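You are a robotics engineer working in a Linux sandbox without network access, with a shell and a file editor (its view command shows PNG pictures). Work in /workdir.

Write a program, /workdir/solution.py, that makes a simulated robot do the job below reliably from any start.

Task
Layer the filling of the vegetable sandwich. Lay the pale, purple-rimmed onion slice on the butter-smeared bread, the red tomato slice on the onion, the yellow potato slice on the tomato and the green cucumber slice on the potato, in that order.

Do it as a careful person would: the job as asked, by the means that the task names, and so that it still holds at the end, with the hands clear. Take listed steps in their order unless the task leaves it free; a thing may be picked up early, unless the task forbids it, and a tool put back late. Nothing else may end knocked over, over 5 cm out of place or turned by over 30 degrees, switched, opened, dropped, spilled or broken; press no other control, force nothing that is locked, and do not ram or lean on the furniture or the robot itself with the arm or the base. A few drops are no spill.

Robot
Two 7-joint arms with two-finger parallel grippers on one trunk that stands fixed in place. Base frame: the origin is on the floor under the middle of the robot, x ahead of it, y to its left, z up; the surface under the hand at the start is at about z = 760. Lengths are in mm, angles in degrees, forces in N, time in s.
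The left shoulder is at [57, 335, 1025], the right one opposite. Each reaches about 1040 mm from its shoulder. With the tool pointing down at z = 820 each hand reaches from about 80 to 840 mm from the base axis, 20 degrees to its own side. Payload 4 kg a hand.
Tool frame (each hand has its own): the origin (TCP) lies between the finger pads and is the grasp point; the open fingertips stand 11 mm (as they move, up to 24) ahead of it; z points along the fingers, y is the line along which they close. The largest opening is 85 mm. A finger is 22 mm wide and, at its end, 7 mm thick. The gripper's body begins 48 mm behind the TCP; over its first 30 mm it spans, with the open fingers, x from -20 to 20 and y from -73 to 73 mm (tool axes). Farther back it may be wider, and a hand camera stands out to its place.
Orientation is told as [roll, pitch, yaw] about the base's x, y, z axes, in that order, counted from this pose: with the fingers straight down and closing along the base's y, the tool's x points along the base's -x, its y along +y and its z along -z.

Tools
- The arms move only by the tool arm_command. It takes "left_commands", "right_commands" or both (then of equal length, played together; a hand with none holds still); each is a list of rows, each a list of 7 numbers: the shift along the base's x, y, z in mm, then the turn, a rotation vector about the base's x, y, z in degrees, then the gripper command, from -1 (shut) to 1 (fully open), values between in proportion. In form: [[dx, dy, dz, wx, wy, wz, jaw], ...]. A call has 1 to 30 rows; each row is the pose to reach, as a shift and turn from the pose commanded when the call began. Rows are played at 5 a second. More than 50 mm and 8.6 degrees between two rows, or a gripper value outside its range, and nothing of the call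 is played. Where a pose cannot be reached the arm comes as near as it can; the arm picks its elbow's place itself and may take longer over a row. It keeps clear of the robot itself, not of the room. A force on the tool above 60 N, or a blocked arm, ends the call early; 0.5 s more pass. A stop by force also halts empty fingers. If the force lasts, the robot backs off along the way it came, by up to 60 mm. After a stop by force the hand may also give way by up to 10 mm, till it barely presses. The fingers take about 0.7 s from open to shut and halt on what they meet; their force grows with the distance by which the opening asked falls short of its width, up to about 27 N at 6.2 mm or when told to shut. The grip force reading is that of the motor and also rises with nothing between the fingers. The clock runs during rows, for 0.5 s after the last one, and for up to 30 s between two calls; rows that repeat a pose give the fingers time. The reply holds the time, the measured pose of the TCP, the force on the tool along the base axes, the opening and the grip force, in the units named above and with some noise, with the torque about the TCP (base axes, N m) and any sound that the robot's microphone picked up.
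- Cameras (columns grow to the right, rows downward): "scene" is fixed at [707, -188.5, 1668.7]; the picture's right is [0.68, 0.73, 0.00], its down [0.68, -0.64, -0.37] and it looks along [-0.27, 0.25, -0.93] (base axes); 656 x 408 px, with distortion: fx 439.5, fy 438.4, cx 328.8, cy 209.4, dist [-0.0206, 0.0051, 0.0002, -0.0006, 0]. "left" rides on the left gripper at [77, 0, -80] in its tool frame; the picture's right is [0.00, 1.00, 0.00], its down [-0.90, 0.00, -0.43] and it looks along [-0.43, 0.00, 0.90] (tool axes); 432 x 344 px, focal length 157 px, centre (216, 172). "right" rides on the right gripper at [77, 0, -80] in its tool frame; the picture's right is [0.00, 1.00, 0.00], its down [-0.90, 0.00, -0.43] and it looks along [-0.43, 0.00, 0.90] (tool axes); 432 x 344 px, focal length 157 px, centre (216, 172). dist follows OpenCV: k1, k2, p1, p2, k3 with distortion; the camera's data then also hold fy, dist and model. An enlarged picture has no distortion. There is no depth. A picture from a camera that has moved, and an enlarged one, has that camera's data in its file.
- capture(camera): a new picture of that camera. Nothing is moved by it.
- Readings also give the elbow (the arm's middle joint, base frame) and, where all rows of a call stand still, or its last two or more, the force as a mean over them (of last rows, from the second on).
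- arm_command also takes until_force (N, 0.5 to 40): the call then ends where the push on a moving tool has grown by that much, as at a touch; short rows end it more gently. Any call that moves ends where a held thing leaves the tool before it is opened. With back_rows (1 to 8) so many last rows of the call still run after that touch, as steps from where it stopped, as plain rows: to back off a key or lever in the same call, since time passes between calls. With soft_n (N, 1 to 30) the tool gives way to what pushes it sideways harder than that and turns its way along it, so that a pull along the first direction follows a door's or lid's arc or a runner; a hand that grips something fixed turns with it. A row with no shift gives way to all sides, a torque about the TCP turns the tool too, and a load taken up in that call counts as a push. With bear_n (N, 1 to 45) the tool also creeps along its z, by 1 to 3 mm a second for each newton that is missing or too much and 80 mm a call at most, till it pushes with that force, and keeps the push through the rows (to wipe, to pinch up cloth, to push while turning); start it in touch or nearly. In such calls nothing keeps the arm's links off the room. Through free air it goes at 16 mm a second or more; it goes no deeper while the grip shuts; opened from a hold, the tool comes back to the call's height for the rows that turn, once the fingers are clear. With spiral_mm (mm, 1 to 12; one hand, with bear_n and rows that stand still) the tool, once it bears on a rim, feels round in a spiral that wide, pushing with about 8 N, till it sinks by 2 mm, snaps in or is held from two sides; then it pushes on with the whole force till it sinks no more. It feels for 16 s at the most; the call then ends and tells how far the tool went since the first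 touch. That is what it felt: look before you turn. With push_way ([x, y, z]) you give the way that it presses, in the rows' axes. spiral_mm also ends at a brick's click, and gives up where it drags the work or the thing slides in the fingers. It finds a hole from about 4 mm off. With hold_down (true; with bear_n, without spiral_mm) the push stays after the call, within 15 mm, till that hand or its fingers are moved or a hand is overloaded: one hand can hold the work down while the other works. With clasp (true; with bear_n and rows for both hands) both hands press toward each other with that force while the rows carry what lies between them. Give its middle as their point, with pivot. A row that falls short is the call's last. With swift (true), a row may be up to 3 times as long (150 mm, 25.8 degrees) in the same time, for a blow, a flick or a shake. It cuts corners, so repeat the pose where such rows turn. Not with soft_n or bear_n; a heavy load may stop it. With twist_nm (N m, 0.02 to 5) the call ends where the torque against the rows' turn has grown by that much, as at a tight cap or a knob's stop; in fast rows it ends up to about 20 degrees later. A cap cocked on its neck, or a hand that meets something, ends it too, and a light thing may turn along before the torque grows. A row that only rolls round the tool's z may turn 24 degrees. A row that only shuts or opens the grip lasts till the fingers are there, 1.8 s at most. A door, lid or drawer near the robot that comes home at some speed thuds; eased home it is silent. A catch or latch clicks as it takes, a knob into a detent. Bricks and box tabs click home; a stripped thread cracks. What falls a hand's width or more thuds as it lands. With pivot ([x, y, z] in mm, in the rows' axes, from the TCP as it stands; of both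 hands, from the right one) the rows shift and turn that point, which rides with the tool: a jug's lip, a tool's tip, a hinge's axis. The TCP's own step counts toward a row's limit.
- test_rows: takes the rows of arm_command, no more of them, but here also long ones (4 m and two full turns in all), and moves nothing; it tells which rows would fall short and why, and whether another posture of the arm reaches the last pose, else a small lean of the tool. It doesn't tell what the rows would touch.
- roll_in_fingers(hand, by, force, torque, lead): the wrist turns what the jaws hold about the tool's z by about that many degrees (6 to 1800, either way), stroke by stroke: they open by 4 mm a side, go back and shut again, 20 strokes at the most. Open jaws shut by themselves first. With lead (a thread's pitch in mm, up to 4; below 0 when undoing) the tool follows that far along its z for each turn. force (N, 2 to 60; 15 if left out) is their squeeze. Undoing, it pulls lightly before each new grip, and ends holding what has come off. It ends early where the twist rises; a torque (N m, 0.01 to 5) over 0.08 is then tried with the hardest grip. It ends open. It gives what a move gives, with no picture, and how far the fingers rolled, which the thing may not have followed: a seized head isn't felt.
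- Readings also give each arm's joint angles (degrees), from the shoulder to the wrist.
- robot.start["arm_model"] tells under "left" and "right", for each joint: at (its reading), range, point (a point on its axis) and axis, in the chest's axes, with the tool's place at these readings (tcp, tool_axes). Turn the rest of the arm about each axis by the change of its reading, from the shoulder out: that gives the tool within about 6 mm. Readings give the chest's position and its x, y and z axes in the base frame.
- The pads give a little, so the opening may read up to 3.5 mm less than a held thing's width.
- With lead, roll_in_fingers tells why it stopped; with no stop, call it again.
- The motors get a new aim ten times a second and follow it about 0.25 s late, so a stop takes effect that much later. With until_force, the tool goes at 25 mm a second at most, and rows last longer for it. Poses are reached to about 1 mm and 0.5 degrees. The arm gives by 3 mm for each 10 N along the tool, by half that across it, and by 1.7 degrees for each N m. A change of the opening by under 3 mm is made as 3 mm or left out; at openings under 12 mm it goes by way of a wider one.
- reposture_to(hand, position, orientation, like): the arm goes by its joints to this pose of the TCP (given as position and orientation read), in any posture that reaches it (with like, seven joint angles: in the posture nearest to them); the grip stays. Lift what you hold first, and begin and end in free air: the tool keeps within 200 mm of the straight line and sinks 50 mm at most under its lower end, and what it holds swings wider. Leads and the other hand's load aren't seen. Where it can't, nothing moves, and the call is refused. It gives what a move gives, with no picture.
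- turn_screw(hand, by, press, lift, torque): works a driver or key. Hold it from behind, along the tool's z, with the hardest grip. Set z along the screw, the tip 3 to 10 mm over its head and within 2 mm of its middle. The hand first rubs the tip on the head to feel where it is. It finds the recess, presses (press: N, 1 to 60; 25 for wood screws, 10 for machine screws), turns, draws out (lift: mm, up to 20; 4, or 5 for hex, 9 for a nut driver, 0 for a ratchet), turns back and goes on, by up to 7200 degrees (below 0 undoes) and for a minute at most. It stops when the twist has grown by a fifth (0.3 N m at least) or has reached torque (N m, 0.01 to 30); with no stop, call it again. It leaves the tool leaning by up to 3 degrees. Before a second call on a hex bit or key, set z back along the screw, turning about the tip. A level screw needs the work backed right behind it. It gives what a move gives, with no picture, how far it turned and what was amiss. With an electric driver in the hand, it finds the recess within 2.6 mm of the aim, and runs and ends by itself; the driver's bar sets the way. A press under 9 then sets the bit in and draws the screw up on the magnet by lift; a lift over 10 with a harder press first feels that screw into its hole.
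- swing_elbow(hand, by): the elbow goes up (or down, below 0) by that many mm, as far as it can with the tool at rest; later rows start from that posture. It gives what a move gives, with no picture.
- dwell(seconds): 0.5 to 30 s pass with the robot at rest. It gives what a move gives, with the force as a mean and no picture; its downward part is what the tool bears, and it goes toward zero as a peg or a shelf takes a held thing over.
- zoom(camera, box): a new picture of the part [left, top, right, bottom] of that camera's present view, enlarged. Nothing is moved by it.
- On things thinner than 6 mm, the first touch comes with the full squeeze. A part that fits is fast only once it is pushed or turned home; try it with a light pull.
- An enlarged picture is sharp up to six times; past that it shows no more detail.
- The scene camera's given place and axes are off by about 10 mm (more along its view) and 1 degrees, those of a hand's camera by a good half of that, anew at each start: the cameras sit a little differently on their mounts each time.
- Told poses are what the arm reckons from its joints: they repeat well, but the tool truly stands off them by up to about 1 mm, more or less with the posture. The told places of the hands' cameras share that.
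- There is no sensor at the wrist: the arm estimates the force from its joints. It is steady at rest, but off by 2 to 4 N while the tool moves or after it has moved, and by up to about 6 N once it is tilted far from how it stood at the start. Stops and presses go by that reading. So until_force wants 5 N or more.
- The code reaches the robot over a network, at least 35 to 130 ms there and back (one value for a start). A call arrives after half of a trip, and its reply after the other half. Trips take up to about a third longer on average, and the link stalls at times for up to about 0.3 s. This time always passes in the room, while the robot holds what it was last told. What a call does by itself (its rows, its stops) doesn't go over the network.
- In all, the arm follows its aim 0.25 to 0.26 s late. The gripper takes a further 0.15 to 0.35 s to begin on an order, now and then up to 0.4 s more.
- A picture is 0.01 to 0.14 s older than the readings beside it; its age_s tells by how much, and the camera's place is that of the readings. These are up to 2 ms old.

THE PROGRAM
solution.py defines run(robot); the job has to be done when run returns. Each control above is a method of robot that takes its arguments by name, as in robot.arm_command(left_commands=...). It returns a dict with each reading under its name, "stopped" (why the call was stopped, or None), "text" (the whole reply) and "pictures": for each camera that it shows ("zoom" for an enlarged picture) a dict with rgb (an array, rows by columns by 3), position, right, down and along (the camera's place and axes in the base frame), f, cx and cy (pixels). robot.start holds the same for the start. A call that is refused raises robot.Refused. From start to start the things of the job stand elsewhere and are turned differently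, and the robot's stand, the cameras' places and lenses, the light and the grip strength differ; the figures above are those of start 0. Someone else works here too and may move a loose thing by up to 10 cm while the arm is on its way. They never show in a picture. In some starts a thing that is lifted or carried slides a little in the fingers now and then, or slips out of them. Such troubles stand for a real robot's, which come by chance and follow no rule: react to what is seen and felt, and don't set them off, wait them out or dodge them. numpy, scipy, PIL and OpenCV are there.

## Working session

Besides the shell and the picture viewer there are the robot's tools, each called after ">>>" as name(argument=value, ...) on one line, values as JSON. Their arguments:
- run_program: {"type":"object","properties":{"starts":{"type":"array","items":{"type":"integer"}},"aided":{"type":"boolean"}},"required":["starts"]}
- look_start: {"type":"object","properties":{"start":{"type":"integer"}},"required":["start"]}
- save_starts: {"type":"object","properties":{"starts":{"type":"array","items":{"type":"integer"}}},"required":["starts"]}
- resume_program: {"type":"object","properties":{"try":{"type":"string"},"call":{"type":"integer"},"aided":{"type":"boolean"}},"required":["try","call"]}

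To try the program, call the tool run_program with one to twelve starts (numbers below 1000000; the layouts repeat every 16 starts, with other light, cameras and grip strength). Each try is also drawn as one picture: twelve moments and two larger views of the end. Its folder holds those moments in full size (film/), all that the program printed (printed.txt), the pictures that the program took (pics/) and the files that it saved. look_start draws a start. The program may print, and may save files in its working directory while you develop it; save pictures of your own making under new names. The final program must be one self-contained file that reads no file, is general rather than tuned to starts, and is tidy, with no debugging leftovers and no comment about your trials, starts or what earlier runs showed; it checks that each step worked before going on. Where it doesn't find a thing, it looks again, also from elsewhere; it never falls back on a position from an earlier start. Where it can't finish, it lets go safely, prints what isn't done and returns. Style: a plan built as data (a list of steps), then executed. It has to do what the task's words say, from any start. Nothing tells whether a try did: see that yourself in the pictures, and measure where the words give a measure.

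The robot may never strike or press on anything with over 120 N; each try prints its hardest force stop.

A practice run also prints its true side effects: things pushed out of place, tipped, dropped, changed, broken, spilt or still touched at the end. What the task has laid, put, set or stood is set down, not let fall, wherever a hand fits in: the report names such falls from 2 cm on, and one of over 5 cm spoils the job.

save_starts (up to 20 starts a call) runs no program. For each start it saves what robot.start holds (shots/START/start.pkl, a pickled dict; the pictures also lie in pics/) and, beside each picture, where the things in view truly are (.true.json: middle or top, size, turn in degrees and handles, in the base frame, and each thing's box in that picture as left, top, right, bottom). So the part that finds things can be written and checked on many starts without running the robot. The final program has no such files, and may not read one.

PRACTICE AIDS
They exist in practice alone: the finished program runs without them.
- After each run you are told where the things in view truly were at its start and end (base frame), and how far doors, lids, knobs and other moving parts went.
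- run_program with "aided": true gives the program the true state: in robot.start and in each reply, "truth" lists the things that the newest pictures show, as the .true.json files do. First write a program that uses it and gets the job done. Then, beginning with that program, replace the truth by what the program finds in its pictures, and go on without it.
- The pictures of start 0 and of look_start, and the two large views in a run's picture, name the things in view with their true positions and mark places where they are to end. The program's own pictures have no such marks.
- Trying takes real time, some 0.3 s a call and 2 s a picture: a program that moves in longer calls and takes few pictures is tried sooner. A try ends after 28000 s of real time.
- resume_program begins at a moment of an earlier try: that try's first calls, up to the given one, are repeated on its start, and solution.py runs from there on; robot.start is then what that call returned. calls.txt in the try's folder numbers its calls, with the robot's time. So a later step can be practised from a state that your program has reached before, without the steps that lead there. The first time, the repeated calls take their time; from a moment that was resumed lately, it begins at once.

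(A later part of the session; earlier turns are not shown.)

```bash
cd /workdir && ls && cat build.sh && wc -l src/*.py && cat src/a_head.py && cat src/b_see.py
```

```text
__pycache__
build.sh
dev
keep
pics
runs
shots
solution.py
src
start0
tab.py
#!/bin/bash
cd /workdir
if [ "$1" = final ]; then cat src/*.py > solution.py; else cat src/*.py dev/log.py > solution.py; fi
python3 -m py_compile solution.py && wc -l solution.py
   26 src/a_head.py
  374 src/b_see.py
  184 src/c_arm.py
  528 src/d_job.py
 1112 total
"""Layer the filling of a vegetable sandwich: onion, tomato, potato, cucumber on buttered bread.

Lengths are in mm, angles in degrees, forces in N; places are in the robot's base frame.
"""
from collections import Counter, namedtuple
from itertools import product

import cv2
import numpy as np
from scipy import ndimage
from scipy.optimize import least_squares
from scipy.spatial.transform import Rotation

# radius and oval: mean and swing of the outline; tint: log(R/G), log(B/G) of the cut face.
Kind = namedtuple("Kind", "radius oval thickness tint spread")
SLICES = {
    "onion": Kind(23.5, 1.0, 7.0, (0.09, 0.0), (0.05, 0.05)),
    "tomato": Kind(24.9, 1.0, 8.0, (1.0, -0.4), (0.2, 0.18)),
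    "potato": Kind(22.4, 2.3, 8.0, (0.1, -0.26), (0.05, 0.09)),
    "cucumber": Kind(18.6, 0.6, 6.0, (-0.04, -0.26), (0.05, 0.1)),
}
LAYERS = ["bread", "onion", "tomato", "potato", "cucumber"]
TABLE_Z = 760.0
BREAD_HEIGHT, PLATE_HEIGHT = 32.0, 20.0
UP = np.array([0.0, 0.0, 1.0])


# ---------------------------------------------------------------- pictures

def log_colour(rgb):
    """Brightness and two tints per pixel; the tints hardly change in shadow."""
    r, g, b = np.moveaxis(np.log(rgb.astype(np.float32) + 4), -1, 0)
    return np.dstack([(r + g + b) / 3, r - g, b - g])


class Camera:
    """One camera's colour cast, judged by the grey floor and the wooden table, and how it sits off its told place."""

    FLOOR_TINT, WOOD_TINT = (-0.033, 0.025), (0.748, -0.285)

    def __init__(self, picture):
        colour = log_colour(picture["rgb"]).reshape(-1, 3)
        light, red, blue = colour.T
        grey = (np.abs(colour[:, 1:]).max(1) < 0.35) & (light > 4.15) & (light < 5.4)
        floor = grey & (blue - red > np.percentile((blue - red)[grey], 60)) if grey.any() else grey
        wood = (red > 0.5) & (red < 1.15) & (light > 3.5) & (blue < -0.05)
        casts = [np.median(colour[mask, 1:], 0) - tint
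                 for mask, tint in ((floor, self.FLOOR_TINT), (wood, self.WOOD_TINT)) if mask.sum() > 500]
        self.cast = np.float32([0, *np.mean(casts or [(0, 0)], 0)])
        self.mount = np.zeros(6)


class View:
    """A picture together with the geometry of the camera that took it."""

    def __init__(self, picture, camera):
        self.picture, self.camera = picture, camera
        self.colour = log_colour(picture["rgb"]) - camera.cast
        self.told_axes = np.array([picture[k] for k in ("right", "down", "along")], float).T

    @property
    def origin(self):
        return np.asarray(self.picture["position"]) + self.told_axes @ self.camera.mount[:3]

    def project(self, points):
        p = self.picture
        axes = self.told_axes @ Rotation.from_rotvec(self.camera.mount[3:], degrees=True).as_matrix()
        local = (points - self.origin) @ axes
        depth = np.maximum(local[..., 2], 1.0)
        x, y = np.clip(local[..., 0] / depth, -3, 3), np.clip(local[..., 1] / depth, -3, 3)
        if p.get("dist") is not None:
            k1, k2, p1, p2, k3 = p["dist"]
            r2 = x * x + y * y
            gain = 1 + r2 * (k1 + r2 * (k2 + r2 * k3))
            x, y = (x * gain + 2 * p1 * x * y + p2 * (r2 + 2 * x * x),
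                    y * gain + p1 * (r2 + 2 * y * y) + 2 * p2 * x * y)
        return np.stack([p["cx"] + p["f"] * x, p["cy"] + p.get("fy", p["f"]) * y], -1)

    def sample(self, points):
        """The colours at a 2-D array of points, and which of them are in the picture."""
        uv = (self.project(points) - 0.5).astype(np.float32)
        rows, columns = self.colour.shape[:2]
        inside = (uv >= 0).all(-1) & (uv[..., 0] <= columns - 1) & (uv[..., 1] <= rows - 1)
        return cv2.remap(self.colour, uv, None, cv2.INTER_LINEAR, borderMode=cv2.BORDER_REPLICATE), inside


def level_grid(centre, half, step):
    """Points of a level square; rows run along y, columns along x."""
    ticks = np.arange(-round(half / step), round(half / step) + 1) * step
    x, y = np.meshgrid(centre[0] + ticks, centre[1] + ticks)
    return np.dstack([x, y, np.full_like(x, centre[2])])


def disc(radius):
    ticks = np.arange(-int(radius), int(radius) + 1)
    return (np.hypot(*np.meshgrid(ticks, ticks)) <= radius).astype(np.uint8)


def disc_mean(image, radius):
    kernel = disc(radius).astype(np.float32)
    return cv2.filter2D(image.astype(np.float32), -1, kernel / kernel.sum())


def peaks(score, spacing, least, count):
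    """Indices of the best local maxima, best first."""
    found = np.argwhere((score >= ndimage.maximum_filter(score, spacing)) & (score > least))
    return [tuple(i) for i in sorted(found, key=lambda i: -score[tuple(i)])[:count]]


# ---------------------------------------------------------------- slices

ANGLES = np.linspace(0, 2 * np.pi, 72, endpoint=False)
RAYS = np.stack([np.cos(ANGLES), np.sin(ANGLES), 0 * ANGLES], -1)
HARMONICS = np.stack([np.ones_like(ANGLES)] + [f(n * ANGLES) for n in (1, 2, 3, 4) for f in (np.cos, np.sin)], -1)
EDGE_WEIGHTS = np.array([0.8, 1.3, 1.3], np.float32)

# centre: middle of the top face; rim: its edge, from the centre; support: share of the edge seen.
Outline = namedtuple("Outline", "centre rim support tint")


def likeness(name, tint):
    """From 0 to 1. Glare bleaches a cut face, so paler shades of its tint count for a part."""
    kind = SLICES[name]
    own = np.float32(kind.tint)
    white = np.float32([0.08, 0.0])
    scores = []
    for share, weight in ((1.0, 1.0), (0.7, 0.8), (0.45, 0.65), (0.25, 0.55), (0.1, 0.5), (0.0, 0.4)):
        spread = 0.05 + (np.float32(kind.spread) - 0.05) * share
        misfit = (tint - white - (own - white) * share) / spread
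        scores.append(weight * np.exp(-0.25 * (misfit ** 2).sum(-1)))
    return np.max(scores, 0)


def wall_shift(view, centre, thickness):
    """How far a slice's lower edge shows beside its upper one, in the plane of its top."""
    sight = view.origin - centre
    return sight * [1, 1, 0] * thickness / (sight[2] + thickness)


def round_things(view, name, centre, half, step, count=1):
    """Places within a level square where the picture shows a slice's outline: (score, centre, radii)."""
    kind = SLICES[name]
    margin = int((kind.radius + kind.oval + 14) / step)
    points = level_grid(centre, half + margin * step, step)
    colour, inside = view.sample(points)
    smooth = cv2.GaussianBlur(colour * EDGE_WEIGHTS, (0, 0), 0.9)
    gy, gx = np.gradient(smooth, axis=(0, 1))
    size = len(points) - 2 * margin
    core = np.s_[margin:margin + size, margin:margin + size]
    wall = wall_shift(view, centre, kind.thickness) if half < 150 else np.zeros(3)
    chosen = slice(None, None, 3)
    edges = []
    for c, s, _ in RAYS[chosen][:12]:
        edge = np.linalg.norm(gx * c + gy * s, axis=-1) - 0.7 * np.linalg.norm(gy * c - gx * s, axis=-1)
        edge = cv2.dilate(np.maximum(edge, 0) * inside, disc(max(1.5, 1.2 / step)))
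        edges.append(cv2.GaussianBlur(edge / (edge + 0.05), (0, 0), 0.8))

    def seen_at(k, offset):
        j, i = margin + np.clip(np.round(offset[:2] / step).astype(int), -margin, margin)
        return edges[k % 12][i:i + size, j:j + size]

    turns = np.radians(np.arange(0, 180, 22.5))
    shapes = [kind.radius + kind.oval * np.cos(2 * (ANGLES - turn)) for turn in turns]
    if step > 1.5:
        shapes = [np.full_like(ANGLES, kind.radius)]
    scores = np.zeros((len(shapes), size, size), np.float32)
    for score, radii in zip(scores, shapes):
        total = 0.0
        for k, (ray, radius) in enumerate(zip(RAYS[chosen], radii[chosen])):
            score += seen_at(k, ray * radius)
            total += 1
            if ray @ wall > 1.5:
                score += 0.6 * seen_at(k, ray * radius + wall)
                total += 0.6
        score /= total
    face = disc_mean(likeness(name, cv2.blur(colour, (3, 3))[..., 1:]) * inside, 0.85 * kind.radius / step)
    best = scores.max(0) * np.sqrt(np.maximum(face[core], 0))
    return [(float(best[i]), points[core][i], shapes[scores[(slice(None), *i)].argmax()])
            for i in peaks(best, int(30 / step), 0.2, count)]


def standing_out(view, centre, radius):
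    """From 0.5 to 1: slices are brighter than the wood round them; shadows and knots are not."""
    colour, _ = view.sample(centre + RAYS[:, None] * radius * np.array([0.3, 0.5, 0.7, 1.4, 1.6])[:, None])
    wood = colour[:, 3:][colour[:, 3:, 1] > 0.4]
    if len(wood) < 0.6 * len(RAYS):
        return 1.0
    return float(np.clip(0.7 + 1.5 * (colour[:, :3, 0].mean() - np.median(wood[:, 0])), 0.5, 1.0))


def trace(view, name, centre, radii):
    """Draw a rough outline onto the edge of the slice's top face."""
    kind = SLICES[name]
    offsets = np.arange(-6, 14, 0.2)
    prior = np.diag([0.3, 0.0, 0.0, 0.3, 0.3, 1.5, 1.5, 3.0, 3.0])
    nominal = np.eye(9)[0] * kind.radius
    for reach in (2.0, 1.5, 1.0, 0.8):
        colour, inside = view.sample(centre + RAYS[:, None] * (radii[:, None] + offsets)[..., None])
        colour = ndimage.gaussian_filter1d(colour * EDGE_WEIGHTS, 0.3, axis=0, mode="wrap")
        slope = ndimage.gaussian_filter1d(colour, 2.0, axis=1, order=1)
        edge = np.linalg.norm(slope, axis=-1) * inside
        edge = edge / (edge + 0.025)
        departure = np.linalg.norm(colour - colour[:, offsets < -3.5].mean(1, keepdims=True), axis=-1)
        leaving = ndimage.gaussian_filter1d(departure, 2.0, axis=1, order=1) > 0
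        upper = ndimage.gaussian_filter1d(edge * np.where(leaving, 1.0, 0.4), 0.7, axis=0, mode="wrap")
        walls = np.maximum(RAYS @ wall_shift(view, centre, kind.thickness), 0)
        lower = np.array([np.interp(offsets + w, offsets, e) for w, e in zip(walls, edge)])
        picks = ((upper + 0.6 * lower) * np.exp(-0.125 * (offsets / reach) ** 2)).argmax(1)
        strength = upper[np.arange(len(picks)), picks]
        found, weight = radii + offsets[picks], strength
        for _ in range(4):
            terms = np.linalg.solve(HARMONICS.T * weight @ HARMONICS + prior + 1e-3 * np.eye(9),
                                    HARMONICS.T * weight @ found + prior @ nominal)
            error = found - HARMONICS @ terms
            weight = strength / (1 + (error / 0.5) ** 2)
        centre = centre + [terms[1], terms[2], 0]
        terms[1:3] = 0
        radii = HARMONICS @ terms
    face, _ = view.sample(centre + RAYS[:, None] * np.outer(radii, np.linspace(0.3, 0.85, 12))[..., None])
    support = np.mean((np.abs(error) < 0.9) & (strength > 0.45))
    return Outline(centre, RAYS * radii[:, None], support, np.median(face[..., 1:], (0, 1)))


def find_slice(view, name, near, half, heights=()):
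    """The slice's outline within half of near, at its height or one of the others; None if it isn't there."""
    origin, candidates = view.origin, []
    for height in (near[2], *heights):
        centre = origin + (near - origin) * (height - origin[2]) / (near[2] - origin[2])
        candidates += round_things(view, name, centre, half, 0.8 if half < 40 else 1.2)
    for score, centre, radii in sorted(candidates, key=lambda c: -c[0]):
        outline = trace(view, name, centre, radii)
        size = mean_radius(outline.rim) / SLICES[name].radius
        if score > 0.35 and outline.support > 0.74 and 0.87 < size < 1.13 and likeness(name, outline.tint) > 0.2:
            return outline
    return None


def mean_radius(rim):
    return float(np.linalg.norm(rim, axis=1).mean())


def width_along(rim, direction):
    return float(np.ptp(rim @ direction))


def gradient_of(views, outlines, centre):
    """A slice's rise per mm along x and y, from how its outline changes between views."""
    slants = np.array([(v.origin - centre) * [1, 1, 0] / (v.origin - centre)[2] for v in views])
    radii = np.array([np.linalg.norm(o.rim, axis=1) for o in outlines])
    rim = RAYS[:, :2] * radii.mean(0)[:, None]
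    effect = np.vstack([-(RAYS @ slant)[:, None] * rim for slant in slants - slants.mean(0)])
    return np.linalg.lstsq(effect, (radii - radii.mean(0)).ravel(), rcond=None)[0]


# ---------------------------------------------------------------- bread

def bread_parts(colour):
    """Masks of crumb, butter and crust."""
    red, blue = colour[..., 1], colour[..., 2]
    pale = (red > -0.055) & (red < 0.13) & (colour[..., 0] > 3.5)
    crumb = pale & (blue >= -0.15) & ((blue < -0.02) | (colour[..., 0] > 5.45))
    return crumb, pale & (blue < -0.15), (red > 0.13) & (blue < -0.55 * red - 0.08)


def bread_leads(view, centre, half, step=3.0):
    """Places that look like bread with butter in its middle: (score, place)."""
    points = level_grid(centre, half, step)
    colour, inside = view.sample(points)
    crumb, butter, _ = (mask & inside for mask in bread_parts(colour))
    butter_share = disc_mean(butter, 30 / step)
    score = (disc_mean(crumb | butter, 45 / step) * np.clip(disc_mean(crumb, 45 / step) / 0.5, 0, 1)
             * np.clip(butter_share / 0.12, 0, 1) * np.clip((0.9 - butter_share) / 0.3, 0, 1))
    score = cv2.GaussianBlur(score, (0, 0), 8 / step)
    return [(float(score[i]), points[i]) for i in peaks(score, int(100 / step), 0.25, 3)]


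def find_bread(view, near, half, covered=False, step=0.8):
    """The middle of the butter-smeared face within half of near, at the height of near; or None."""
    points = level_grid(near, half + 75, step)
    colour, inside = view.sample(points)
    crumb, butter, crust = (mask & inside for mask in bread_parts(cv2.GaussianBlur(colour, (0, 0), 1.0)))
    face = ndimage.binary_fill_holes(ndimage.binary_opening(crumb | butter, disc(2 / step)))
    face = cv2.morphologyEx(face.astype(np.uint8), cv2.MORPH_OPEN, disc(7 / step))
    labels, count = ndimage.label(face)
    for label in range(1, count + 1):
        region = labels == label
        if not 6000 < region.sum() * step ** 2 < 14000:
            continue
        border = region & ~ndimage.binary_erosion(region)
        crusted = cv2.dilate(crust.astype(np.uint8), disc(5 / step))[border].mean()
        if crusted > 0.4 and (covered or 0.03 < butter[region].mean() < 0.5):
            return points[region].mean(0)
    return None


def match_smear(model, centre, view, near, half, step=0.4):
    """Where, at the height of near, view shows the smear that the model view shows round centre; or None."""
    def smear(source, middle, size):
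        yellow = source.sample(level_grid(middle, size, step))[0][..., 2]
        yellow = np.clip(yellow, -0.45, 0.0)
        return cv2.GaussianBlur(yellow, (0, 0), 1.5) - cv2.GaussianBlur(yellow, (0, 0), 12)

    score = cv2.matchTemplate(smear(view, near, 28 + half), smear(model, centre, 28), cv2.TM_CCOEFF_NORMED)
    _, best, _, (j, i) = cv2.minMaxLoc(score)
    if best < 0.55 or min(i, j) == 0 or max(i, j) == len(score) - 1:
        return None
    fine = [0.5 * (a - c) / (a - 2 * b + c) for a, b, c in (score[i, j - 1:j + 2], score[i - 1:i + 2, j])]
    return near + np.append((np.array([j, i]) + fine - (len(score) - 1) / 2) * step, 0)


# ---------------------------------------------------------------- several views

def triangulate(views, places):
    """The point nearest to the lines of sight through places, and its largest distance from one."""
    rays = [(p - v.origin) / np.linalg.norm(p - v.origin) for v, p in zip(views, places)]
    across = [np.eye(3) - np.outer(ray, ray) for ray in rays]
    point = np.linalg.solve(sum(across), sum(a @ p for a, p in zip(across, places)))
    return point, max(np.linalg.norm(a @ (point - p)) for a, p in zip(across, places))


def fit_mount(camera, views, places):
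    """Correct a hand camera's mount so that its views of one point agree. Returns the point and the miss."""
    pixels = [v.project(p) for v, p in zip(views, places)]
    scales = [np.linalg.norm(p - v.origin) / v.picture["f"] for v, p in zip(views, places)]

    def misses(unknowns):
        camera.mount = unknowns[:6]
        return np.concatenate([(v.project(unknowns[6:]) - uv) * s for v, uv, s in zip(views, pixels, scales)])

    def residuals(unknowns):
        return np.concatenate([misses(unknowns) / 0.35, unknowns[:3] / 4.0, unknowns[3:6] / 0.45])

    solution = least_squares(residuals, np.append(camera.mount, np.mean(places, 0))).x
    return solution[6:], np.abs(misses(solution)).max()


def convex_fill(mask):
    filled = np.zeros(mask.shape, np.uint8)
    if mask.any():
        cv2.fillConvexPoly(filled, cv2.convexHull(cv2.findNonZero(mask.astype(np.uint8))), 1)
    return filled


class HeightMap:
    """An upper bound on what stands on the table: space is free where a camera saw wood through it."""

    STEP, HALF, APRON, BOWL, TALLEST = 4.0, 800.0, 70.0, 45.0, 215.0

    def __init__(self, views, table):
        self.table = table
        self.points = level_grid((600.0, 0.0, table), self.HALF, self.STEP)
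        woods, slants = map(np.array, zip(*(self.wood(view) for view in views)))
        # The table's apron and legs are wooden too; they drop out of what is wood both at and under its top.
        seen = np.max([wood & self.at_level(view.origin, wood, -self.APRON) for view, wood in zip(views, woods)], 0)
        seen = cv2.morphologyEx(seen, cv2.MORPH_OPEN, disc(5)) > 0
        labels, _ = ndimage.label(cv2.dilate(seen.astype(np.uint8), disc(12)))
        top = convex_fill(seen & (labels == 1 + np.argmax(np.bincount(labels[seen], minlength=2)[1:])))
        self.heights = np.full(seen.shape, self.TALLEST, np.float32)
        for view, wood in zip(views, woods):
            self.carve(view.origin, cv2.erode(wood, disc(5)) & top)
        # Steel walls mirror the wood and rims overhang it, so the steepest views decide what is bare table.
        steepest = slants.min(0)
        bare = np.any(woods & (slants < np.maximum(steepest + 0.1, 0.45)), 0)
        self.heights = np.where(steepest < 0.9, np.maximum(self.heights, self.BOWL) * ~bare, self.heights)
        before_table = convex_fill(top | (self.points[..., 0] < 0)) > cv2.erode(top, disc(7))
        self.heights[before_table] = 0

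    def wood(self, view):
        """Where a hand's view shows wood, and its slant there; that is infinite where the hand may be in the way."""
        colour, inside = view.sample(self.points)
        light, red, blue = np.moveaxis(colour, -1, 0)
        above_hand = inside & (view.project(self.points)[..., 1] < view.picture["cy"] + 0.15 * view.picture["f"])
        wood = ((above_hand | inside & (light > 3.5) & (red > 0.5)) & (red > 0.28) & (red < 1.15)
                & (blue < 0.05 - 0.2 * red) & (blue > -0.15 - 0.5 * red))
        wood = cv2.morphologyEx(wood.astype(np.uint8), cv2.MORPH_OPEN, disc(1))
        slant = np.linalg.norm((self.points - view.origin)[..., :2], axis=-1) / (view.origin[2] - self.table)
        return cv2.morphologyEx(wood, cv2.MORPH_CLOSE, disc(2.3)), np.where(above_hand, slant, np.inf)

    def at_level(self, origin, mask, level):
        """Where the lines of sight to a mask on the table cross another level."""
        x, y = (origin[:2] - self.points[0, 0, :2]) / self.STEP
        gain = 1 - level / (origin[2] - self.table)
        warp = np.float32([[gain, 0, x * (1 - gain)], [0, gain, y * (1 - gain)]])
        return cv2.warpAffine(mask, warp, mask.shape, flags=cv2.INTER_NEAREST)

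    def carve(self, origin, free):
        for level in np.arange(0, min(self.TALLEST, origin[2] - self.table - 40), 6.0):
            clear = self.at_level(origin, free, level) > 0
            self.heights[clear] = np.minimum(self.heights[clear], level)

    def stamp(self, centre, radius, height):
        self.heights[np.linalg.norm((self.points - centre)[..., :2], axis=-1) < radius] = height

    def overlap(self, points, margin):
        """How deep each point lies in things grown sideways by margin; far below zero over bare table."""
        ticks = np.argwhere(disc(margin / self.STEP)) - int(margin / self.STEP)
        cells = np.round((points[:, 1::-1] - self.points[0, 0, 1::-1]) / self.STEP).astype(int)
        cells = np.clip(cells[:, None] + ticks, 0, len(self.heights) - 1)
        heights = self.heights[cells[..., 0], cells[..., 1]].max(1)
        return np.where(heights > 0, self.table + heights - points[:, 2], -1e3)
```

```bash
cd /workdir && cat src/c_arm.py
```

```text
# ---------------------------------------------------------------- arms

# heading: where the camera side of the hand points; lean: how far the fingers tilt that way.
Pose = namedtuple("Pose", "position heading lean")
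FINGERS_DOWN = np.diag([-1.0, 1.0, -1.0])
FULL_OPENING = 85.0
WRIST_BEHIND_TCP, WRIST_REACH = 309.5, 720.0
CONTACT_FORCE = 0.28
OUT_OF_REACH = "the pose is out of its reach"


def tool_axes(heading, lean):
    return Rotation.from_euler("yz", [lean, heading - 180], degrees=True).as_matrix() @ FINGERS_DOWN


def turn_between(axes, goal):
    return Rotation.from_matrix(goal @ axes.T).as_rotvec(degrees=True)


def level_direction(heading):
    return np.array([np.cos(np.radians(heading)), np.sin(np.radians(heading)), 0.0])


def level_distance(a, b):
    return float(np.linalg.norm((a - b)[:2]))


def shifted(pose, shift):
    return pose._replace(position=pose.position + shift)


def at_height(pose, z):
    return shifted(pose, (z - pose.position[2]) * UP)


def between(start, goal, step):
    """Poses after start up to goal, at most step mm and 7 degrees apart."""
    turn = np.hypot(goal.heading - start.heading, goal.lean - start.lean)
    count = int(np.ceil(max(np.linalg.norm(goal.position - start.position) / step, turn / 7.0, 1)))
    return [Pose(*(a + (b - a) * k / count for a, b in zip(start, goal))) for k in range(1, count + 1)]


def fingertip(opening):
    """How far the fingertips stand ahead of the TCP: they swing forward as they close."""
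    return np.sqrt(57.5 ** 2 - (opening / 2 - 5.7) ** 2) - 33.0


def hand_points(pose, opening):
    """Points on the outside of a held slice, the fingers, knuckles, body, camera and wrist."""
    tip, gap = fingertip(opening), opening / 2
    blocks = [((-22, 22), (10,), tip), ((-11, 0, 11), (gap + 1, gap + 8), tip), ((-11, 11), (gap + 14,), tip - 25),
              ((-18, 18), (gap + 15, gap + 32), tip - 45), ((-38, 0, 38), (0, 40, 65), -55),
              ((55, 80, 105), (0, 28), -62), ((-48, 0, 48), (0, 48), -140)]
    points = [(x, side * y, z) for xs, ys, z in blocks for x in xs for y in ys for side in (-1, 1)]
    return pose.position + np.array(points) @ tool_axes(pose.heading, pose.lean).T


class Arm:
    """One arm with its gripper and its camera."""

    def __init__(self, robot, side):
        self.robot, self.side, self.reply = robot, side, robot.start
        self.outward = 1 if side == "left" else -1
        self.opening, self.calibrated = FULL_OPENING, False
        model = robot.start["arm_model"][side]
        self.shoulder = np.add(robot.start["chest position"], model["point"][1])
        position, axes = self.measured()
        unwound = self.radial(position) + model["at"][6] * np.sign(model["axis"][6][2])
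        heading = np.degrees(np.arctan2(axes[1, 0], axes[0, 0]))
        self.pose = Pose(position, unwound + (heading - unwound + 180) % 360 - 180, 0.0)
        self.lens = robot.start["pictures"][side]
        self.camera = Camera(self.lens)
        self.camera_at = (self.lens["position"] - position) @ axes
        self.camera_axes = axes.T @ np.array([self.lens[k] for k in ("right", "down", "along")]).T

    def reading(self, name):
        return self.reply[f"{self.side}_{name}"]

    def measured(self):
        turn = Rotation.from_euler("xyz", self.reading("orientation"), degrees=True)
        return np.array(self.reading("position"), float), turn.as_matrix() @ FINGERS_DOWN

    def radial(self, place):
        """The heading from the shoulder to a place: the middle of the wrist's range there."""
        x, y, _ = place - self.shoulder
        return np.degrees(np.arctan2(y, x))

    def reaches(self, pose):
        wrist = pose.position - WRIST_BEHIND_TCP * tool_axes(pose.heading, pose.lean)[:, 2]
        return np.linalg.norm(wrist - self.shoulder) < WRIST_REACH

    def tangled(self):
        """Whether the shoulder or the wrist has flipped over, which leaves the arm little range."""
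        angles = self.reading("joint angles")
        return min(angles[1], angles[5]) < 0

    def leaned_to_reach(self, pose_at, least=0.0):
        """The pose that pose_at gives for the least lean within reach, or None."""
        return next((p for p in map(pose_at, np.arange(least, 46.0)) if self.reaches(p)), None)

    def command(self, rows, **options):
        jaw = float(np.clip(2 * self.opening / FULL_OPENING - 1, -1, 1))
        rows = [[*map(float, row), jaw] for row in rows]
        self.reply = self.robot.arm_command(**{f"{self.side}_commands": rows}, **options)
        return self.reply["stopped"]

    def note_pose(self, meant):
        """Take over the measured pose, with its heading wound as the meant one is. True if it is that pose."""
        position, axes = self.measured()
        heading = np.degrees(np.arctan2(-axes[0, 1], axes[1, 1])) + 180
        heading = meant.heading + (heading - meant.heading + 180) % 360 - 180
        self.pose = Pose(position, heading, np.degrees(np.arcsin(axes[2, 0])))
        askew = np.linalg.norm(turn_between(axes, tool_axes(meant.heading, meant.lean)))
        if askew < 3:
            self.pose = meant._replace(position=position)
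        return askew < 3 and np.linalg.norm(position - meant.position) < 8

    def rows_to(self, poses):
        position, axes = self.measured()
        rows = np.array([[*(p.position - position), *turn_between(axes, tool_axes(p.heading, p.lean))] for p in poses])
        lead_in = int(max(np.linalg.norm(rows[0, :3]) / 48, np.linalg.norm(rows[0, 3:]) / 8.4))
        return [rows[0] * k / (lead_in + 1) for k in range(1, lead_in + 1)] + list(rows)

    def follow(self, poses, **options):
        """Pass through poses. Returns why the arm did not get to the last one, or None."""
        for first in range(0, len(poses), 20):
            part = poses[first:first + 20]
            stopped = self.command(self.rows_to(part), **options)
            if not self.note_pose(part[0 if stopped else -1]) or stopped:
                return stopped or OUT_OF_REACH
        return None

    def reposture(self, pose):
        """Go to a pose in free air by the joints, into the posture with the elbow above and the wrist unwound."""
        turn = Rotation.from_matrix(tool_axes(pose.heading, pose.lean) @ FINGERS_DOWN)
        self.reply = self.robot.reposture_to(
            hand=self.side, position=pose.position.tolist(), orientation=turn.as_euler("xyz", degrees=True).tolist(),
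            like=[float(-self.outward * self.radial(pose.position)), 20.0, 0.0, 85.0, 0.0, 60.0, 0.0])
        self.note_pose(pose)

    def move(self, goal, step=35.0, **options):
        return self.follow(between(self.pose, goal, step) + [goal], **options)

    def set_opening(self, opening):
        self.opening = min(opening, FULL_OPENING)
        return self.command([np.zeros(6)] * 3)

    def grip_force(self):
        """The mean of several readings; more of them where the first ones hint at a touch."""
        forces = [self.reading("finger_force")]
        while len(forces) < (10 if np.mean(forces) > CONTACT_FORCE / 2 else 3):
            self.reply = self.robot.dwell(seconds=0.5)
            forces.append(self.reading("finger_force"))
        return float(np.mean(forces))

    def pinch(self, width, least_force):
        """Close on something soft by half a millimetre at a time, till the first touch. False if there is none.

        The jaws make no step under 3 mm, so each step goes by way of a wider opening.
        """
        for opening in np.arange(width + 3.0, width - 5.0, -0.5):
            if self.opening < opening + 3.3:
                self.set_opening(self.opening + 3.1)
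            self.set_opening(opening)
            if self.grip_force() > least_force:
                return True
        return False

    def capture(self):
        return View(self.robot.capture(camera=self.side)["pictures"][self.side], self.camera)

    def zoom(self, places, half):
        """An enlarged picture of the level squares round some places."""
        position, axes = self.measured()
        right, down, along = (axes @ self.camera_axes).T
        here = dict(self.lens, position=position + axes @ self.camera_at, right=right, down=down, along=along)
        pixels = View(here, self.camera).project(np.array([level_grid(p, half, half) for p in places])).reshape(-1, 2)
        size = np.array(self.lens["rgb"].shape[1::-1])
        low = np.clip(np.floor(pixels.min(0)), 0, size - 40)
        high = np.clip(np.ceil(pixels.max(0)), low + 40, size)
        reply = self.robot.zoom(camera=self.side, box=[int(v) for v in (*low, *high)])
        return View(reply["pictures"]["zoom"], self.camera)
```

```bash
cd /workdir && cat src/d_job.py
```

```text
# ---------------------------------------------------------------- the job

Step = namedtuple("Step", "action thing")
# centre: middle of the top face; rim: its edge, from the centre; gradient: its rise along x and y.
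Slice = namedtuple("Slice", "centre rim gradient")
# offset: the slice's centre in the tool frame; lean: the tool's lean at which the slice is level.
Hold = namedtuple("Hold", "arm name offset radius lean origin heading")
# The camera stands height above a thing and side beside it, with the hand turned inward and leaning.
Look = namedtuple("Look", "turn lean side height")

MEASURING_LOOKS = [Look(0, 0, 0, 220), Look(0, 0, 85, 200), Look(0, 0, -85, 200)]
CALIBRATING_LOOKS = [Look(-95, 0, 0, 170), Look(0, 0, 0, 160), Look(85, 35, 0, 190), Look(95, 0, 0, 170)]
# x, distance from the middle and outward heading of a hand that overlooks the table.
REST = (520, 480, 10)
STATIONS = [(630, 170, -5), (680, 380, 0), (540, 60, -25), (440, 680, 35)]
STATION_Z, TRAVEL_Z = TABLE_Z + 290, TABLE_Z + 245
PLATE_RADIUS, BREAD_RADIUS = 115.0, 68.0
CARRY_HEIGHT = 36.0
SPARE_OPENING = 13.0
LEVEL_SLOPE = 0.15
TOUCH_FORCE = 6.0
MOST_TRIES = 12


class Trouble(Exception):
    """A step did not work out. redo is the step to go back to, where that is an earlier one."""

    def __init__(self, text, redo=None):
        super().__init__(text)
        self.redo = redo


def thickness(name):
    return BREAD_HEIGHT if name == "bread" else SLICES[name].thickness


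def station_pose(arm, station):
    x, y, heading = station
    return Pose(np.array([x, arm.outward * y, STATION_Z]), arm.outward * heading, 18.0)


def grasp_pose(name, piece, heading, lean, tilt):
    """Where the hand closes on a slice's edge with its fingertips just above the slice's underside."""
    face, tool = tool_axes(heading, tilt), tool_axes(heading, lean)
    across = piece.rim @ tool[:, 1]
    contacts = piece.rim[[across.argmin(), across.argmax()]]
    behind = min(11.0, 1.3 / max(np.tan(np.radians(lean - tilt)), 1e-3))
    corner = piece.centre + contacts.mean(0) + (thickness(name) - 1.2) * face[:, 2] - behind * face[:, 0]
    return Pose(corner - fingertip(np.ptp(across)) * tool[:, 2] + 11.0 * tool[:, 0], heading, lean)


class Job:
    """The steps of the plan and what is known about the table."""

    def __init__(self, robot):
        self.robot = robot
        self.arms = [Arm(robot, side) for side in ("left", "right")]
        self.scene_camera = Camera(robot.start["pictures"]["scene"])
        self.hand_views = [View(arm.lens, arm.camera) for arm in self.arms]
        self.map = HeightMap(self.hand_views, TABLE_Z)
        self.leads = {}
        self.places = {}
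        self.measured = set()
        self.vacated = []
        self.stack = []
        self.smear = None
        self.hold = None
        self.working = None
        self.surveys = 0
        self.tries = 0
        self.doubts = Counter()
        self.failed_lifts = Counter()

    # -------- moving about

    def update_map(self):
        self.map = HeightMap(self.hand_views, TABLE_Z)
        for foot, radius in self.vacated:
            self.map.stamp(foot, radius + 10, foot[2] - TABLE_Z)
        for name in sorted(self.measured, key=lambda name: (name != "bread", self.places[name][2])):
            self.stamp(name, self.places[name])

    def stamp(self, name, place):
        if name == "bread":
            self.map.stamp(place, PLATE_RADIUS, PLATE_HEIGHT)
        self.map.stamp(place, BREAD_RADIUS if name == "bread" else SLICES[name].radius + 9, place[2] - TABLE_Z)

    def raised(self, arm, pose, margin):
        """The pose, lifted as far as it takes to keep the hand margin away from everything."""
        overlap = self.map.overlap(hand_points(pose, arm.opening), margin).max()
        return shifted(pose, max(overlap + margin, 0.0) * UP)

    def route(self, arm, via, goal, height, margin):
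        """Poses by way of via to goal at the given height, higher where things stand in the way."""
        def room(pose):
            ways = [level_distance(pose.position, end.position) + 1.5 * abs(pose.heading - end.heading)
                    for end in (arm.pose, goal)]
            return float(np.clip(0.4 * min(ways), 6.0, margin))

        level = [arm.pose] + between(arm.pose, via, margin) + between(via, goal, margin)
        heights = [self.raised(arm, at_height(p, height), room(p)).position[2] for p in level]
        level = [at_height(p, z) for p, z in zip(level, ndimage.maximum_filter1d(heights, 3))]
        level = [arm.leaned_to_reach(lambda lean: p._replace(lean=lean), p.lean) or p for p in level]
        poses = [arm.pose]
        for pose in level + [goal]:
            poses += between(poses[-1], pose, 1.4 * margin)
        return poses[1:] + [goal]

    def go(self, arm, goal, heights, margin, ceiling=np.inf):
        """Move to goal: straight if that stays within reach and under the ceiling, else by the best detour."""
        middle = Pose(*((a + b) / 2 for a, b in zip(arm.pose, goal)))
        detours = [0 * UP] + [size * level_direction(way) for size in (45, 100) for way in range(0, 360, 60)]
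        best, least = None, np.inf
        for detour, heading, height in product(detours, (middle.heading, goal.heading, arm.pose.heading), heights):
            route = self.route(arm, shifted(middle, detour)._replace(heading=heading), goal, height, margin)
            excess = max(max(p.position[2] for p in route) - ceiling, 0) + 300 * (not all(map(arm.reaches, route)))
            if excess < least - 4:
                best, least = route, excess
            if least < 4:
                break
        self.watch(arm, arm.follow(best))

    def travel(self, arm, goal):
        height = max(arm.pose.position[2], goal.position[2])
        if level_distance(arm.pose.position, goal.position) > 200:
            height = max(height, TRAVEL_Z)
        self.go(arm, goal, (height, min(height, TABLE_Z + 150)), 28.0)

    def carry(self, goal):
        """Take the held slice to goal, so low over the table that it would take no harm from slipping out."""
        arm = self.hold.arm
        height = TABLE_Z + CARRY_HEIGHT + fingertip(arm.opening)
        self.go(arm, goal, (height,), 14.0, max(height, goal.position[2], arm.pose.position[2]) + 6)

    def watch(self, arm, stopped):
        if not stopped:
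            return
        if self.hold and self.hold.arm is arm:
            self.confirm_hold(arm.zoom([self.held_centre()], 42))
        elif stopped == OUT_OF_REACH:
            self.untangle(arm)
        raise Trouble(f"the {arm.side} arm was stopped: {stopped}")

    def untangle(self, arm):
        arm.move(at_height(arm.pose, max(STATION_Z, arm.pose.position[2])))
        arm.reposture(station_pose(arm, REST))

    def go_to_station(self, arm, station):
        goal = station_pose(arm, station)
        if np.linalg.norm(arm.pose.position - goal.position) > 10:
            self.travel(arm, goal)

    def arm_for(self, name):
        """The arm that reaches both a thing and the bread best; the other one makes room."""
        places = [self.places[n] for n in (name, "onion" if name == "bread" else "bread") if n in self.places]

        def effort(arm):
            farthest = max(level_distance(arm.shoulder, place) for place in places)
            return max(farthest, 600) + 0.1 * farthest + 30 * (arm is not self.working)

        self.working = self.hold.arm if self.hold else min(self.arms, key=effort)
        for arm in self.arms:
            if arm is not self.working:
                self.go_to_station(arm, REST)
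            elif arm.tangled() and not self.hold:
                self.untangle(arm)
        return self.working

    # -------- finding things

    def survey(self):
        """Overlook the table, from other stations each time, and note the likely places of all things."""
        earlier = len(self.hand_views) if self.surveys else 0
        for arm in self.arms:
            self.go_to_station(arm, REST)
            self.hand_views.append(arm.capture())
        self.update_map()
        for arm in self.arms:
            self.go_to_station(arm, STATIONS[self.surveys % len(STATIONS)])
            self.hand_views.append(arm.capture())
            self.go_to_station(arm, REST)
        views = self.hand_views[earlier:]
        views.append(View(self.robot.capture(camera="scene")["pictures"]["scene"], self.scene_camera))
        self.surveys += 1
        for name in LAYERS[len(self.stack):]:
            middle = np.array([600.0, 0.0, TABLE_Z + thickness(name)])
            found = [lead for view in views for lead in self.leads_in(view, name, middle, 750)]
            self.leads[name] = []
            for _, place in sorted(found, key=lambda f: -f[0] - sum(s for s, p in found if level_distance(p, f[1]) < 50)):
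                if (min(level_distance(arm.shoulder, place) for arm in self.arms) < 1000
                        and all(level_distance(place, other) > 60 for other in self.leads[name])):
                    self.leads[name].append(place)
            del self.leads[name][3:]
            if self.leads[name]:
                self.places[name] = self.leads[name].pop(0)
        self.update_map()

    def leads_in(self, view, name, centre, half):
        """Likely places of a thing in a wide picture, as (score, place); those of other things count less."""
        if name == "bread":
            return bread_leads(view, centre, half)
        others = [place for other, place in self.places.items() if other not in (name, "bread")]
        leads = []
        for score, place, _ in round_things(view, name, centre, half, 2.2 if half > 300 else 1.4, 5):
            taken = any(level_distance(place, p) < 15 and abs(place[2] - p[2]) < 30 for p in others)
            leads.append((score * standing_out(view, place, SLICES[name].radius) * (0.6 if taken else 1.0), place))
        return sorted(leads, key=lambda lead: -lead[0])[:3]

    def look_at(self, arm, target, look):
        heading = arm.radial(target) - arm.outward * look.turn + (0, 20, -20)[self.tries % 3]
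        eye = target + look.height * UP + look.side * level_direction(heading + 90)

        def pose_at(lean):
            short = look.height * np.tan(np.radians(max(lean - 18, 0))) * level_direction(heading)
            return self.raised(arm, Pose(eye - short - tool_axes(heading, lean) @ arm.camera_at, heading, lean), 28.0)

        pose = arm.leaned_to_reach(pose_at, look.lean)
        if pose is not None:
            self.travel(arm, pose)
        return pose is not None

    def spot(self, view, name, near, half, heights=()):
        """Where a view shows the middle of a thing, at the height of near or one of the others; or None."""
        if name == "bread":
            return match_smear(*self.smear, view, near, half)
        outline = find_slice(view, name, near, half, heights)
        return outline and outline.centre

    def sight(self, arm, name, near):
        """Bring the camera above a thing that is within a hand's length of near: its rough place and a view."""
        if not self.look_at(arm, near, MEASURING_LOOKS[0]):
            raise Trouble(f"the {name} is out of reach")
        wide = arm.capture()
        self.hand_views.append(wide)
        if name == "bread":
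            leads = self.leads_in(wide, name, near, 190)
        else:
            view = arm.zoom([near], 65)
            place = self.spot(view, name, near, 28)
            if place is not None:
                return place, view
            leads = [lead for rise in (0, 18, 36, 54) for lead in
                     self.leads_in(wide, name, np.append(near[:2], TABLE_Z + thickness(name) + rise), 150)]
        if not leads:
            return None, None
        lead = max(leads, key=lambda f: f[0] - level_distance(f[1], near) / 2000)[1]
        if level_distance(lead, near) > 30:
            self.look_at(arm, lead, MEASURING_LOOKS[0])
        if name == "bread":
            view = arm.zoom([lead], 95)
            return find_bread(view, lead, 20), view
        view = arm.zoom([lead], 55)
        return self.spot(view, name, lead, 15, lead[2] + np.array([-12, 12])), view

    def measure(self, arm, name):
        """Locate a thing from several sides; a camera's first use also finds how it sits on its hand."""
        place, first = self.sight(arm, name, self.places[name])
        if place is None:
            return None
        self.update_map()
        if name == "bread":
            self.stamp(name, place)
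        views = [first]
        for look in MEASURING_LOOKS[1:] + ([] if arm.calibrated else CALIBRATING_LOOKS):
            if self.look_at(arm, place, look):
                views.append(arm.zoom([place], 58))
        for half, rises in ((22, (-15, 15, 30)), (10, ()), (6, ())):
            if name == "bread":
                self.smear = (first, place)
            seen = [(v, p) for v in views for p in [self.spot(v, name, place, half, place[2] + np.array(rises))]
                    if p is not None]
            if len(seen) < (2 if arm.calibrated else 6):
                raise Trouble(f"the {name} does not show from enough sides")
            place, miss = triangulate(*zip(*seen)) if arm.calibrated else fit_mount(arm.camera, *zip(*seen))
        if miss > 1.5 or not TABLE_Z < place[2] < TABLE_Z + 100:
            raise Trouble(f"the views of the {name} do not agree")
        arm.calibrated = True
        if name == "bread":
            return Slice(place, None, np.zeros(2))
        views = [view for view, _ in seen]
        outlines = [find_slice(view, name, point, 4) for view, point in seen]
        if None in outlines:
            raise Trouble(f"the {name} has no clear outline")
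        if self.mistaken(name, place, outlines):
            return None
        return Slice(place, np.mean([o.rim for o in outlines], 0), gradient_of(views, outlines, place))

    def mistaken(self, name, place, outlines):
        """Whether what was measured is a layer of the stack or looks more like another slice."""
        def fit(kind):
            size = np.mean([mean_radius(o.rim) for o in outlines]) - SLICES[kind].radius
            return np.mean([np.log(likeness(kind, o.tint) + 0.02) for o in outlines]) - 0.5 * (size / 1.5) ** 2

        layers = [self.places[layer] for layer in self.stack[1:] if layer != name]
        return (any(level_distance(place, p) < 8 and abs(place[2] - p[2]) < 3 for p in layers)
                or any(fit(kind) > fit(name) + 1.0 for kind in SLICES if kind not in self.stack))

    def find(self, name):
        """Measure a thing at its last place; if it isn't near there, the next try looks elsewhere."""
        if name not in self.places and self.leads.get(name):
            self.places[name] = self.leads[name].pop(0)
        if name not in self.places:
            self.put_back()
            self.survey()
        if name not in self.places:
            raise Trouble(f"the {name} is nowhere to be seen")
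        arm = self.arm_for(name)
        if self.stack and not arm.calibrated:
            top = self.measure(arm, self.stack[-1])
            if top is None or level_distance(top.centre, self.places[self.stack[-1]]) > 8:
                raise Trouble(f"the {self.stack[-1]} has moved", Step("check", self.stack[-1]))
        try:
            found = self.measure(arm, name)
        except Trouble:
            self.doubts[name] += 1
            if self.doubts[name] % 2:
                raise
            found = None
        if found is None:
            del self.places[name]
            self.measured.discard(name)
            raise Trouble(f"the {name} is not where it was expected")
        del self.doubts[name]
        self.places[name], self.leads[name] = found.centre, []
        self.measured.add(name)
        self.update_map()
        return arm, found

    # -------- taking a slice

    def choose_grasp(self, arm, name, piece):
        """The grasp with the most room round the hand, the least lean and the squarest bite: (pose, tilt)."""
        self.map.stamp(piece.centre, mean_radius(piece.rim) + 10, 0)
        radial = arm.radial(piece.centre)
        slope = np.degrees(np.arctan(np.linalg.norm(piece.gradient)))
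        options = [(turn, 0.0) for turn in range(-110, 111, 10)]
        if slope > 0:
            uphill = (np.degrees(np.arctan2(*piece.gradient[::-1])) - radial + 180) % 360 - 180
            options = [(uphill, slope), (uphill - np.copysign(180, uphill), -slope)]
        narrowest = min(width_along(piece.rim, ray) for ray in RAYS)
        choices = []
        for turn, tilt in options:
            pose = arm.leaned_to_reach(lambda lean: grasp_pose(name, piece, radial + turn, lean, tilt), tilt)
            if pose is None or abs(turn) > 125:
                continue
            across = piece.rim @ level_direction(pose.heading + 90)
            skew = abs((piece.rim[across.argmax()] - piece.rim[across.argmin()]) @ level_direction(pose.heading))
            points = hand_points(pose, np.ptp(across) + SPARE_OPENING)
            crowding = sum(weight * np.sqrt(np.sum(self.map.overlap(points, margin) > -2))
                           for margin, weight in ((0, 25), (4, 15), (8, 8), (16, 3), (24, 1.5)))
            cost = (crowding + 0.8 * (pose.lean - tilt) + 0.8 * skew + 2.0 * (np.ptp(across) - narrowest)
                    + 0.05 * abs(turn - (0, 60, -60)[self.tries % 3]))
            choices.append((cost, pose, tilt))
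        if not choices:
            raise Trouble(f"the {name} is out of reach")
        return min(choices, key=lambda c: c[0])[1:]

    def pick(self, name):
        if self.hold and self.hold.name == name:
            return
        self.put_back()
        arm, piece = self.find(name)
        on_table = abs(piece.centre[2] - TABLE_Z - thickness(name)) < 3.5
        if on_table:
            piece = piece._replace(centre=np.append(piece.centre[:2], TABLE_Z + thickness(name)))
        if on_table or np.linalg.norm(piece.gradient) < LEVEL_SLOPE:
            piece = piece._replace(gradient=np.zeros(2))
        grasp, tilt = self.choose_grasp(arm, name, piece)
        width = width_along(piece.rim, level_direction(grasp.heading + 90))
        arm.set_opening(width + SPARE_OPENING)
        self.travel(arm, shifted(grasp, 25 * UP))
        centre = piece.centre if tilt else self.spot(arm.zoom([piece.centre], 42), name, piece.centre, 10)
        if centre is None:
            raise Trouble(f"the {name} has moved")
        grasp = shifted(grasp, centre - piece.centre)
        self.close_on(arm, name, grasp, width)
        position, axes = arm.measured()
        self.hold = Hold(arm, name, (centre - position) @ axes, mean_radius(piece.rim), grasp.lean - tilt,
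                         centre - thickness(name) * UP, grasp.heading)
        self.measured.discard(name)
        arm.move(shifted(grasp, 32 * UP), step=6.0)
        if tilt:
            arm.move(arm.pose._replace(lean=self.hold.lean))
        try:
            self.confirm_hold(arm.zoom([self.held_centre()], 42))
        except Trouble:
            self.failed_lifts[name] += 1
            raise
        self.vacated.append((self.hold.origin, self.hold.radius))
        self.update_map()

    def close_on(self, arm, name, grasp, width):
        arm.move(shifted(grasp, 14 * UP), step=10.0)
        arm.move(grasp, step=4.0, until_force=TOUCH_FORCE)
        if arm.pose.position[2] > grasp.position[2] + 2.5:
            self.back_off(arm)
            raise Trouble(f"a fingertip met something beside the {name}")
        if np.linalg.norm(arm.pose.position - grasp.position) > 0.5:
            arm.move(grasp)
        if not arm.pinch(width, CONTACT_FORCE + 0.15 * min(self.failed_lifts[name], 3)):
            self.back_off(arm)
            raise Trouble(f"the fingers did not meet the {name}")

    def held_centre(self):
        position, axes = self.hold.arm.measured()
        return position + axes @ self.hold.offset

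    def confirm_hold(self, view):
        """Note how the slice sits in the fingers now, or that it has left them."""
        hold, expected = self.hold, self.held_centre()
        outline = find_slice(view, hold.name, expected, 8)
        if outline and abs(mean_radius(outline.rim) / hold.radius - 1) < 0.06:
            position, axes = hold.arm.measured()
            self.hold = hold._replace(offset=(outline.centre - position) @ axes)
        elif hold.arm.grip_force() < 0.7 * CONTACT_FORCE:
            start = hold.origin + thickness(hold.name) * UP
            self.places[hold.name] = np.append(expected[:2], start[2])
            self.leads[hold.name] = [start, (start + self.places[hold.name]) / 2]
            self.hold = None
            self.back_off(hold.arm)
            raise Trouble(f"the {hold.name} is not in the fingers", Step("pick", hold.name))

    def back_off(self, arm):
        arm.set_opening(arm.opening + 10)
        arm.move(shifted(arm.pose, 45 * UP), step=15.0)

    # -------- laying it

    def resting_pose(self, foot, heading):
        """The pose in which the held slice lies level with its underside at foot."""
        centre = foot + thickness(self.hold.name) * UP
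        return Pose(centre - tool_axes(heading, self.hold.lean) @ self.hold.offset, heading, self.hold.lean)

    def set_down(self, foot, heading):
        arm, name = self.hold.arm, self.hold.name
        rest = self.resting_pose(foot, heading)
        self.watch(arm, arm.move(shifted(rest, 16 * UP), step=15.0))
        for _ in range(3):
            arm.move(shifted(rest, 1.5 * UP), step=4.0, until_force=TOUCH_FORCE)
            if arm.pose.position[2] < rest.position[2] + 5:
                break
        self.places[name] = self.held_centre()
        self.hold = None
        self.back_off(arm)
        self.measured.add(name)
        self.update_map()

    def put_back(self):
        if self.hold:
            self.carry(self.resting_pose(self.hold.origin + 20 * UP, self.hold.heading))
            self.set_down(self.hold.origin, self.hold.heading)

    def lay(self, name):
        if not self.hold:
            raise Trouble(f"the {name} is not in the fingers", Step("pick", name))
        arm, under = self.hold.arm, self.stack[-1]
        turn = min(2.5 * self.hold.lean, 60.0) + (0, 25, -25)[self.tries % 3]
        heading = arm.radial(self.places[under]) - arm.outward * turn
        self.carry(self.resting_pose(self.places[under] + 18 * UP - 62 * level_direction(heading), heading))
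        view = arm.zoom([self.places[under], self.held_centre()], 44)
        self.confirm_hold(view)
        foot = self.spot(view, under, self.places[under], 8)
        if foot is None:
            raise Trouble(f"the {under} has moved", Step("check", under))
        self.set_down(foot, heading)

    def seated(self, name, found):
        under = self.places[self.stack[-1]]
        return (level_distance(found.centre, under) < (15.0 if self.stack[-1] == "bread" else 6.0)
                and abs(found.centre[2] - under[2] - thickness(name)) < 4.0
                and np.linalg.norm(found.gradient) < LEVEL_SLOPE)

    def check(self, name):
        """Measure a layer where it lies, and count it to the stack if it lies squarely on the one before."""
        del self.stack[LAYERS.index(name):]
        arm, found = self.find(name)
        if self.stack and not self.seated(name, found):
            bread = find_bread(arm.capture(), self.places["bread"], 130, covered=True)
            if bread is not None and level_distance(bread, self.places["bread"]) > 8:
                shift = bread - self.places["bread"]
                self.places.update({layer: self.places[layer] + shift for layer in self.stack})
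            if not self.seated(name, found):
                raise Trouble(f"the {name} does not lie squarely on the {self.stack[-1]}", Step("pick", name))
        self.stack.append(name)

    def withdraw(self):
        self.put_back()
        for arm in self.arms:
            self.go_to_station(arm, REST)


PLAN = [
    Step("survey", None),
    Step("check", "bread"),
    *(Step(action, name) for name in LAYERS[1:] for action in ("pick", "lay", "check")),
    Step("withdraw", None),
]


def give_up(job):
    for _ in range(3):
        try:
            job.withdraw()
            break
        except (Trouble, job.robot.Refused) as trouble:
            print(f"withdraw: {trouble}")
    missing = [name for name in LAYERS[1:] if name not in job.stack]
    print("Not done:", ", ".join(f"the {name} is not laid" for name in missing) or "the hands are not at rest")


def run(robot):
    job, tries, index = Job(robot), Counter(), 0
    while index < len(PLAN):
        step = PLAN[index]
        job.tries = tries[step]
        try:
            getattr(job, step.action)(*filter(None, [step.thing]))
            index += 1
        except (Trouble, robot.Refused) as trouble:
            print(f"{step.action} {step.thing or ''}: {trouble}")
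            tries[step] += 1
            if tries[step] == MOST_TRIES:
                give_up(job)
                return
            index = min(index, PLAN.index(getattr(trouble, "redo", None) or step))
    print("Done: onion, tomato, potato and cucumber lie on the buttered bread in that order.")
```

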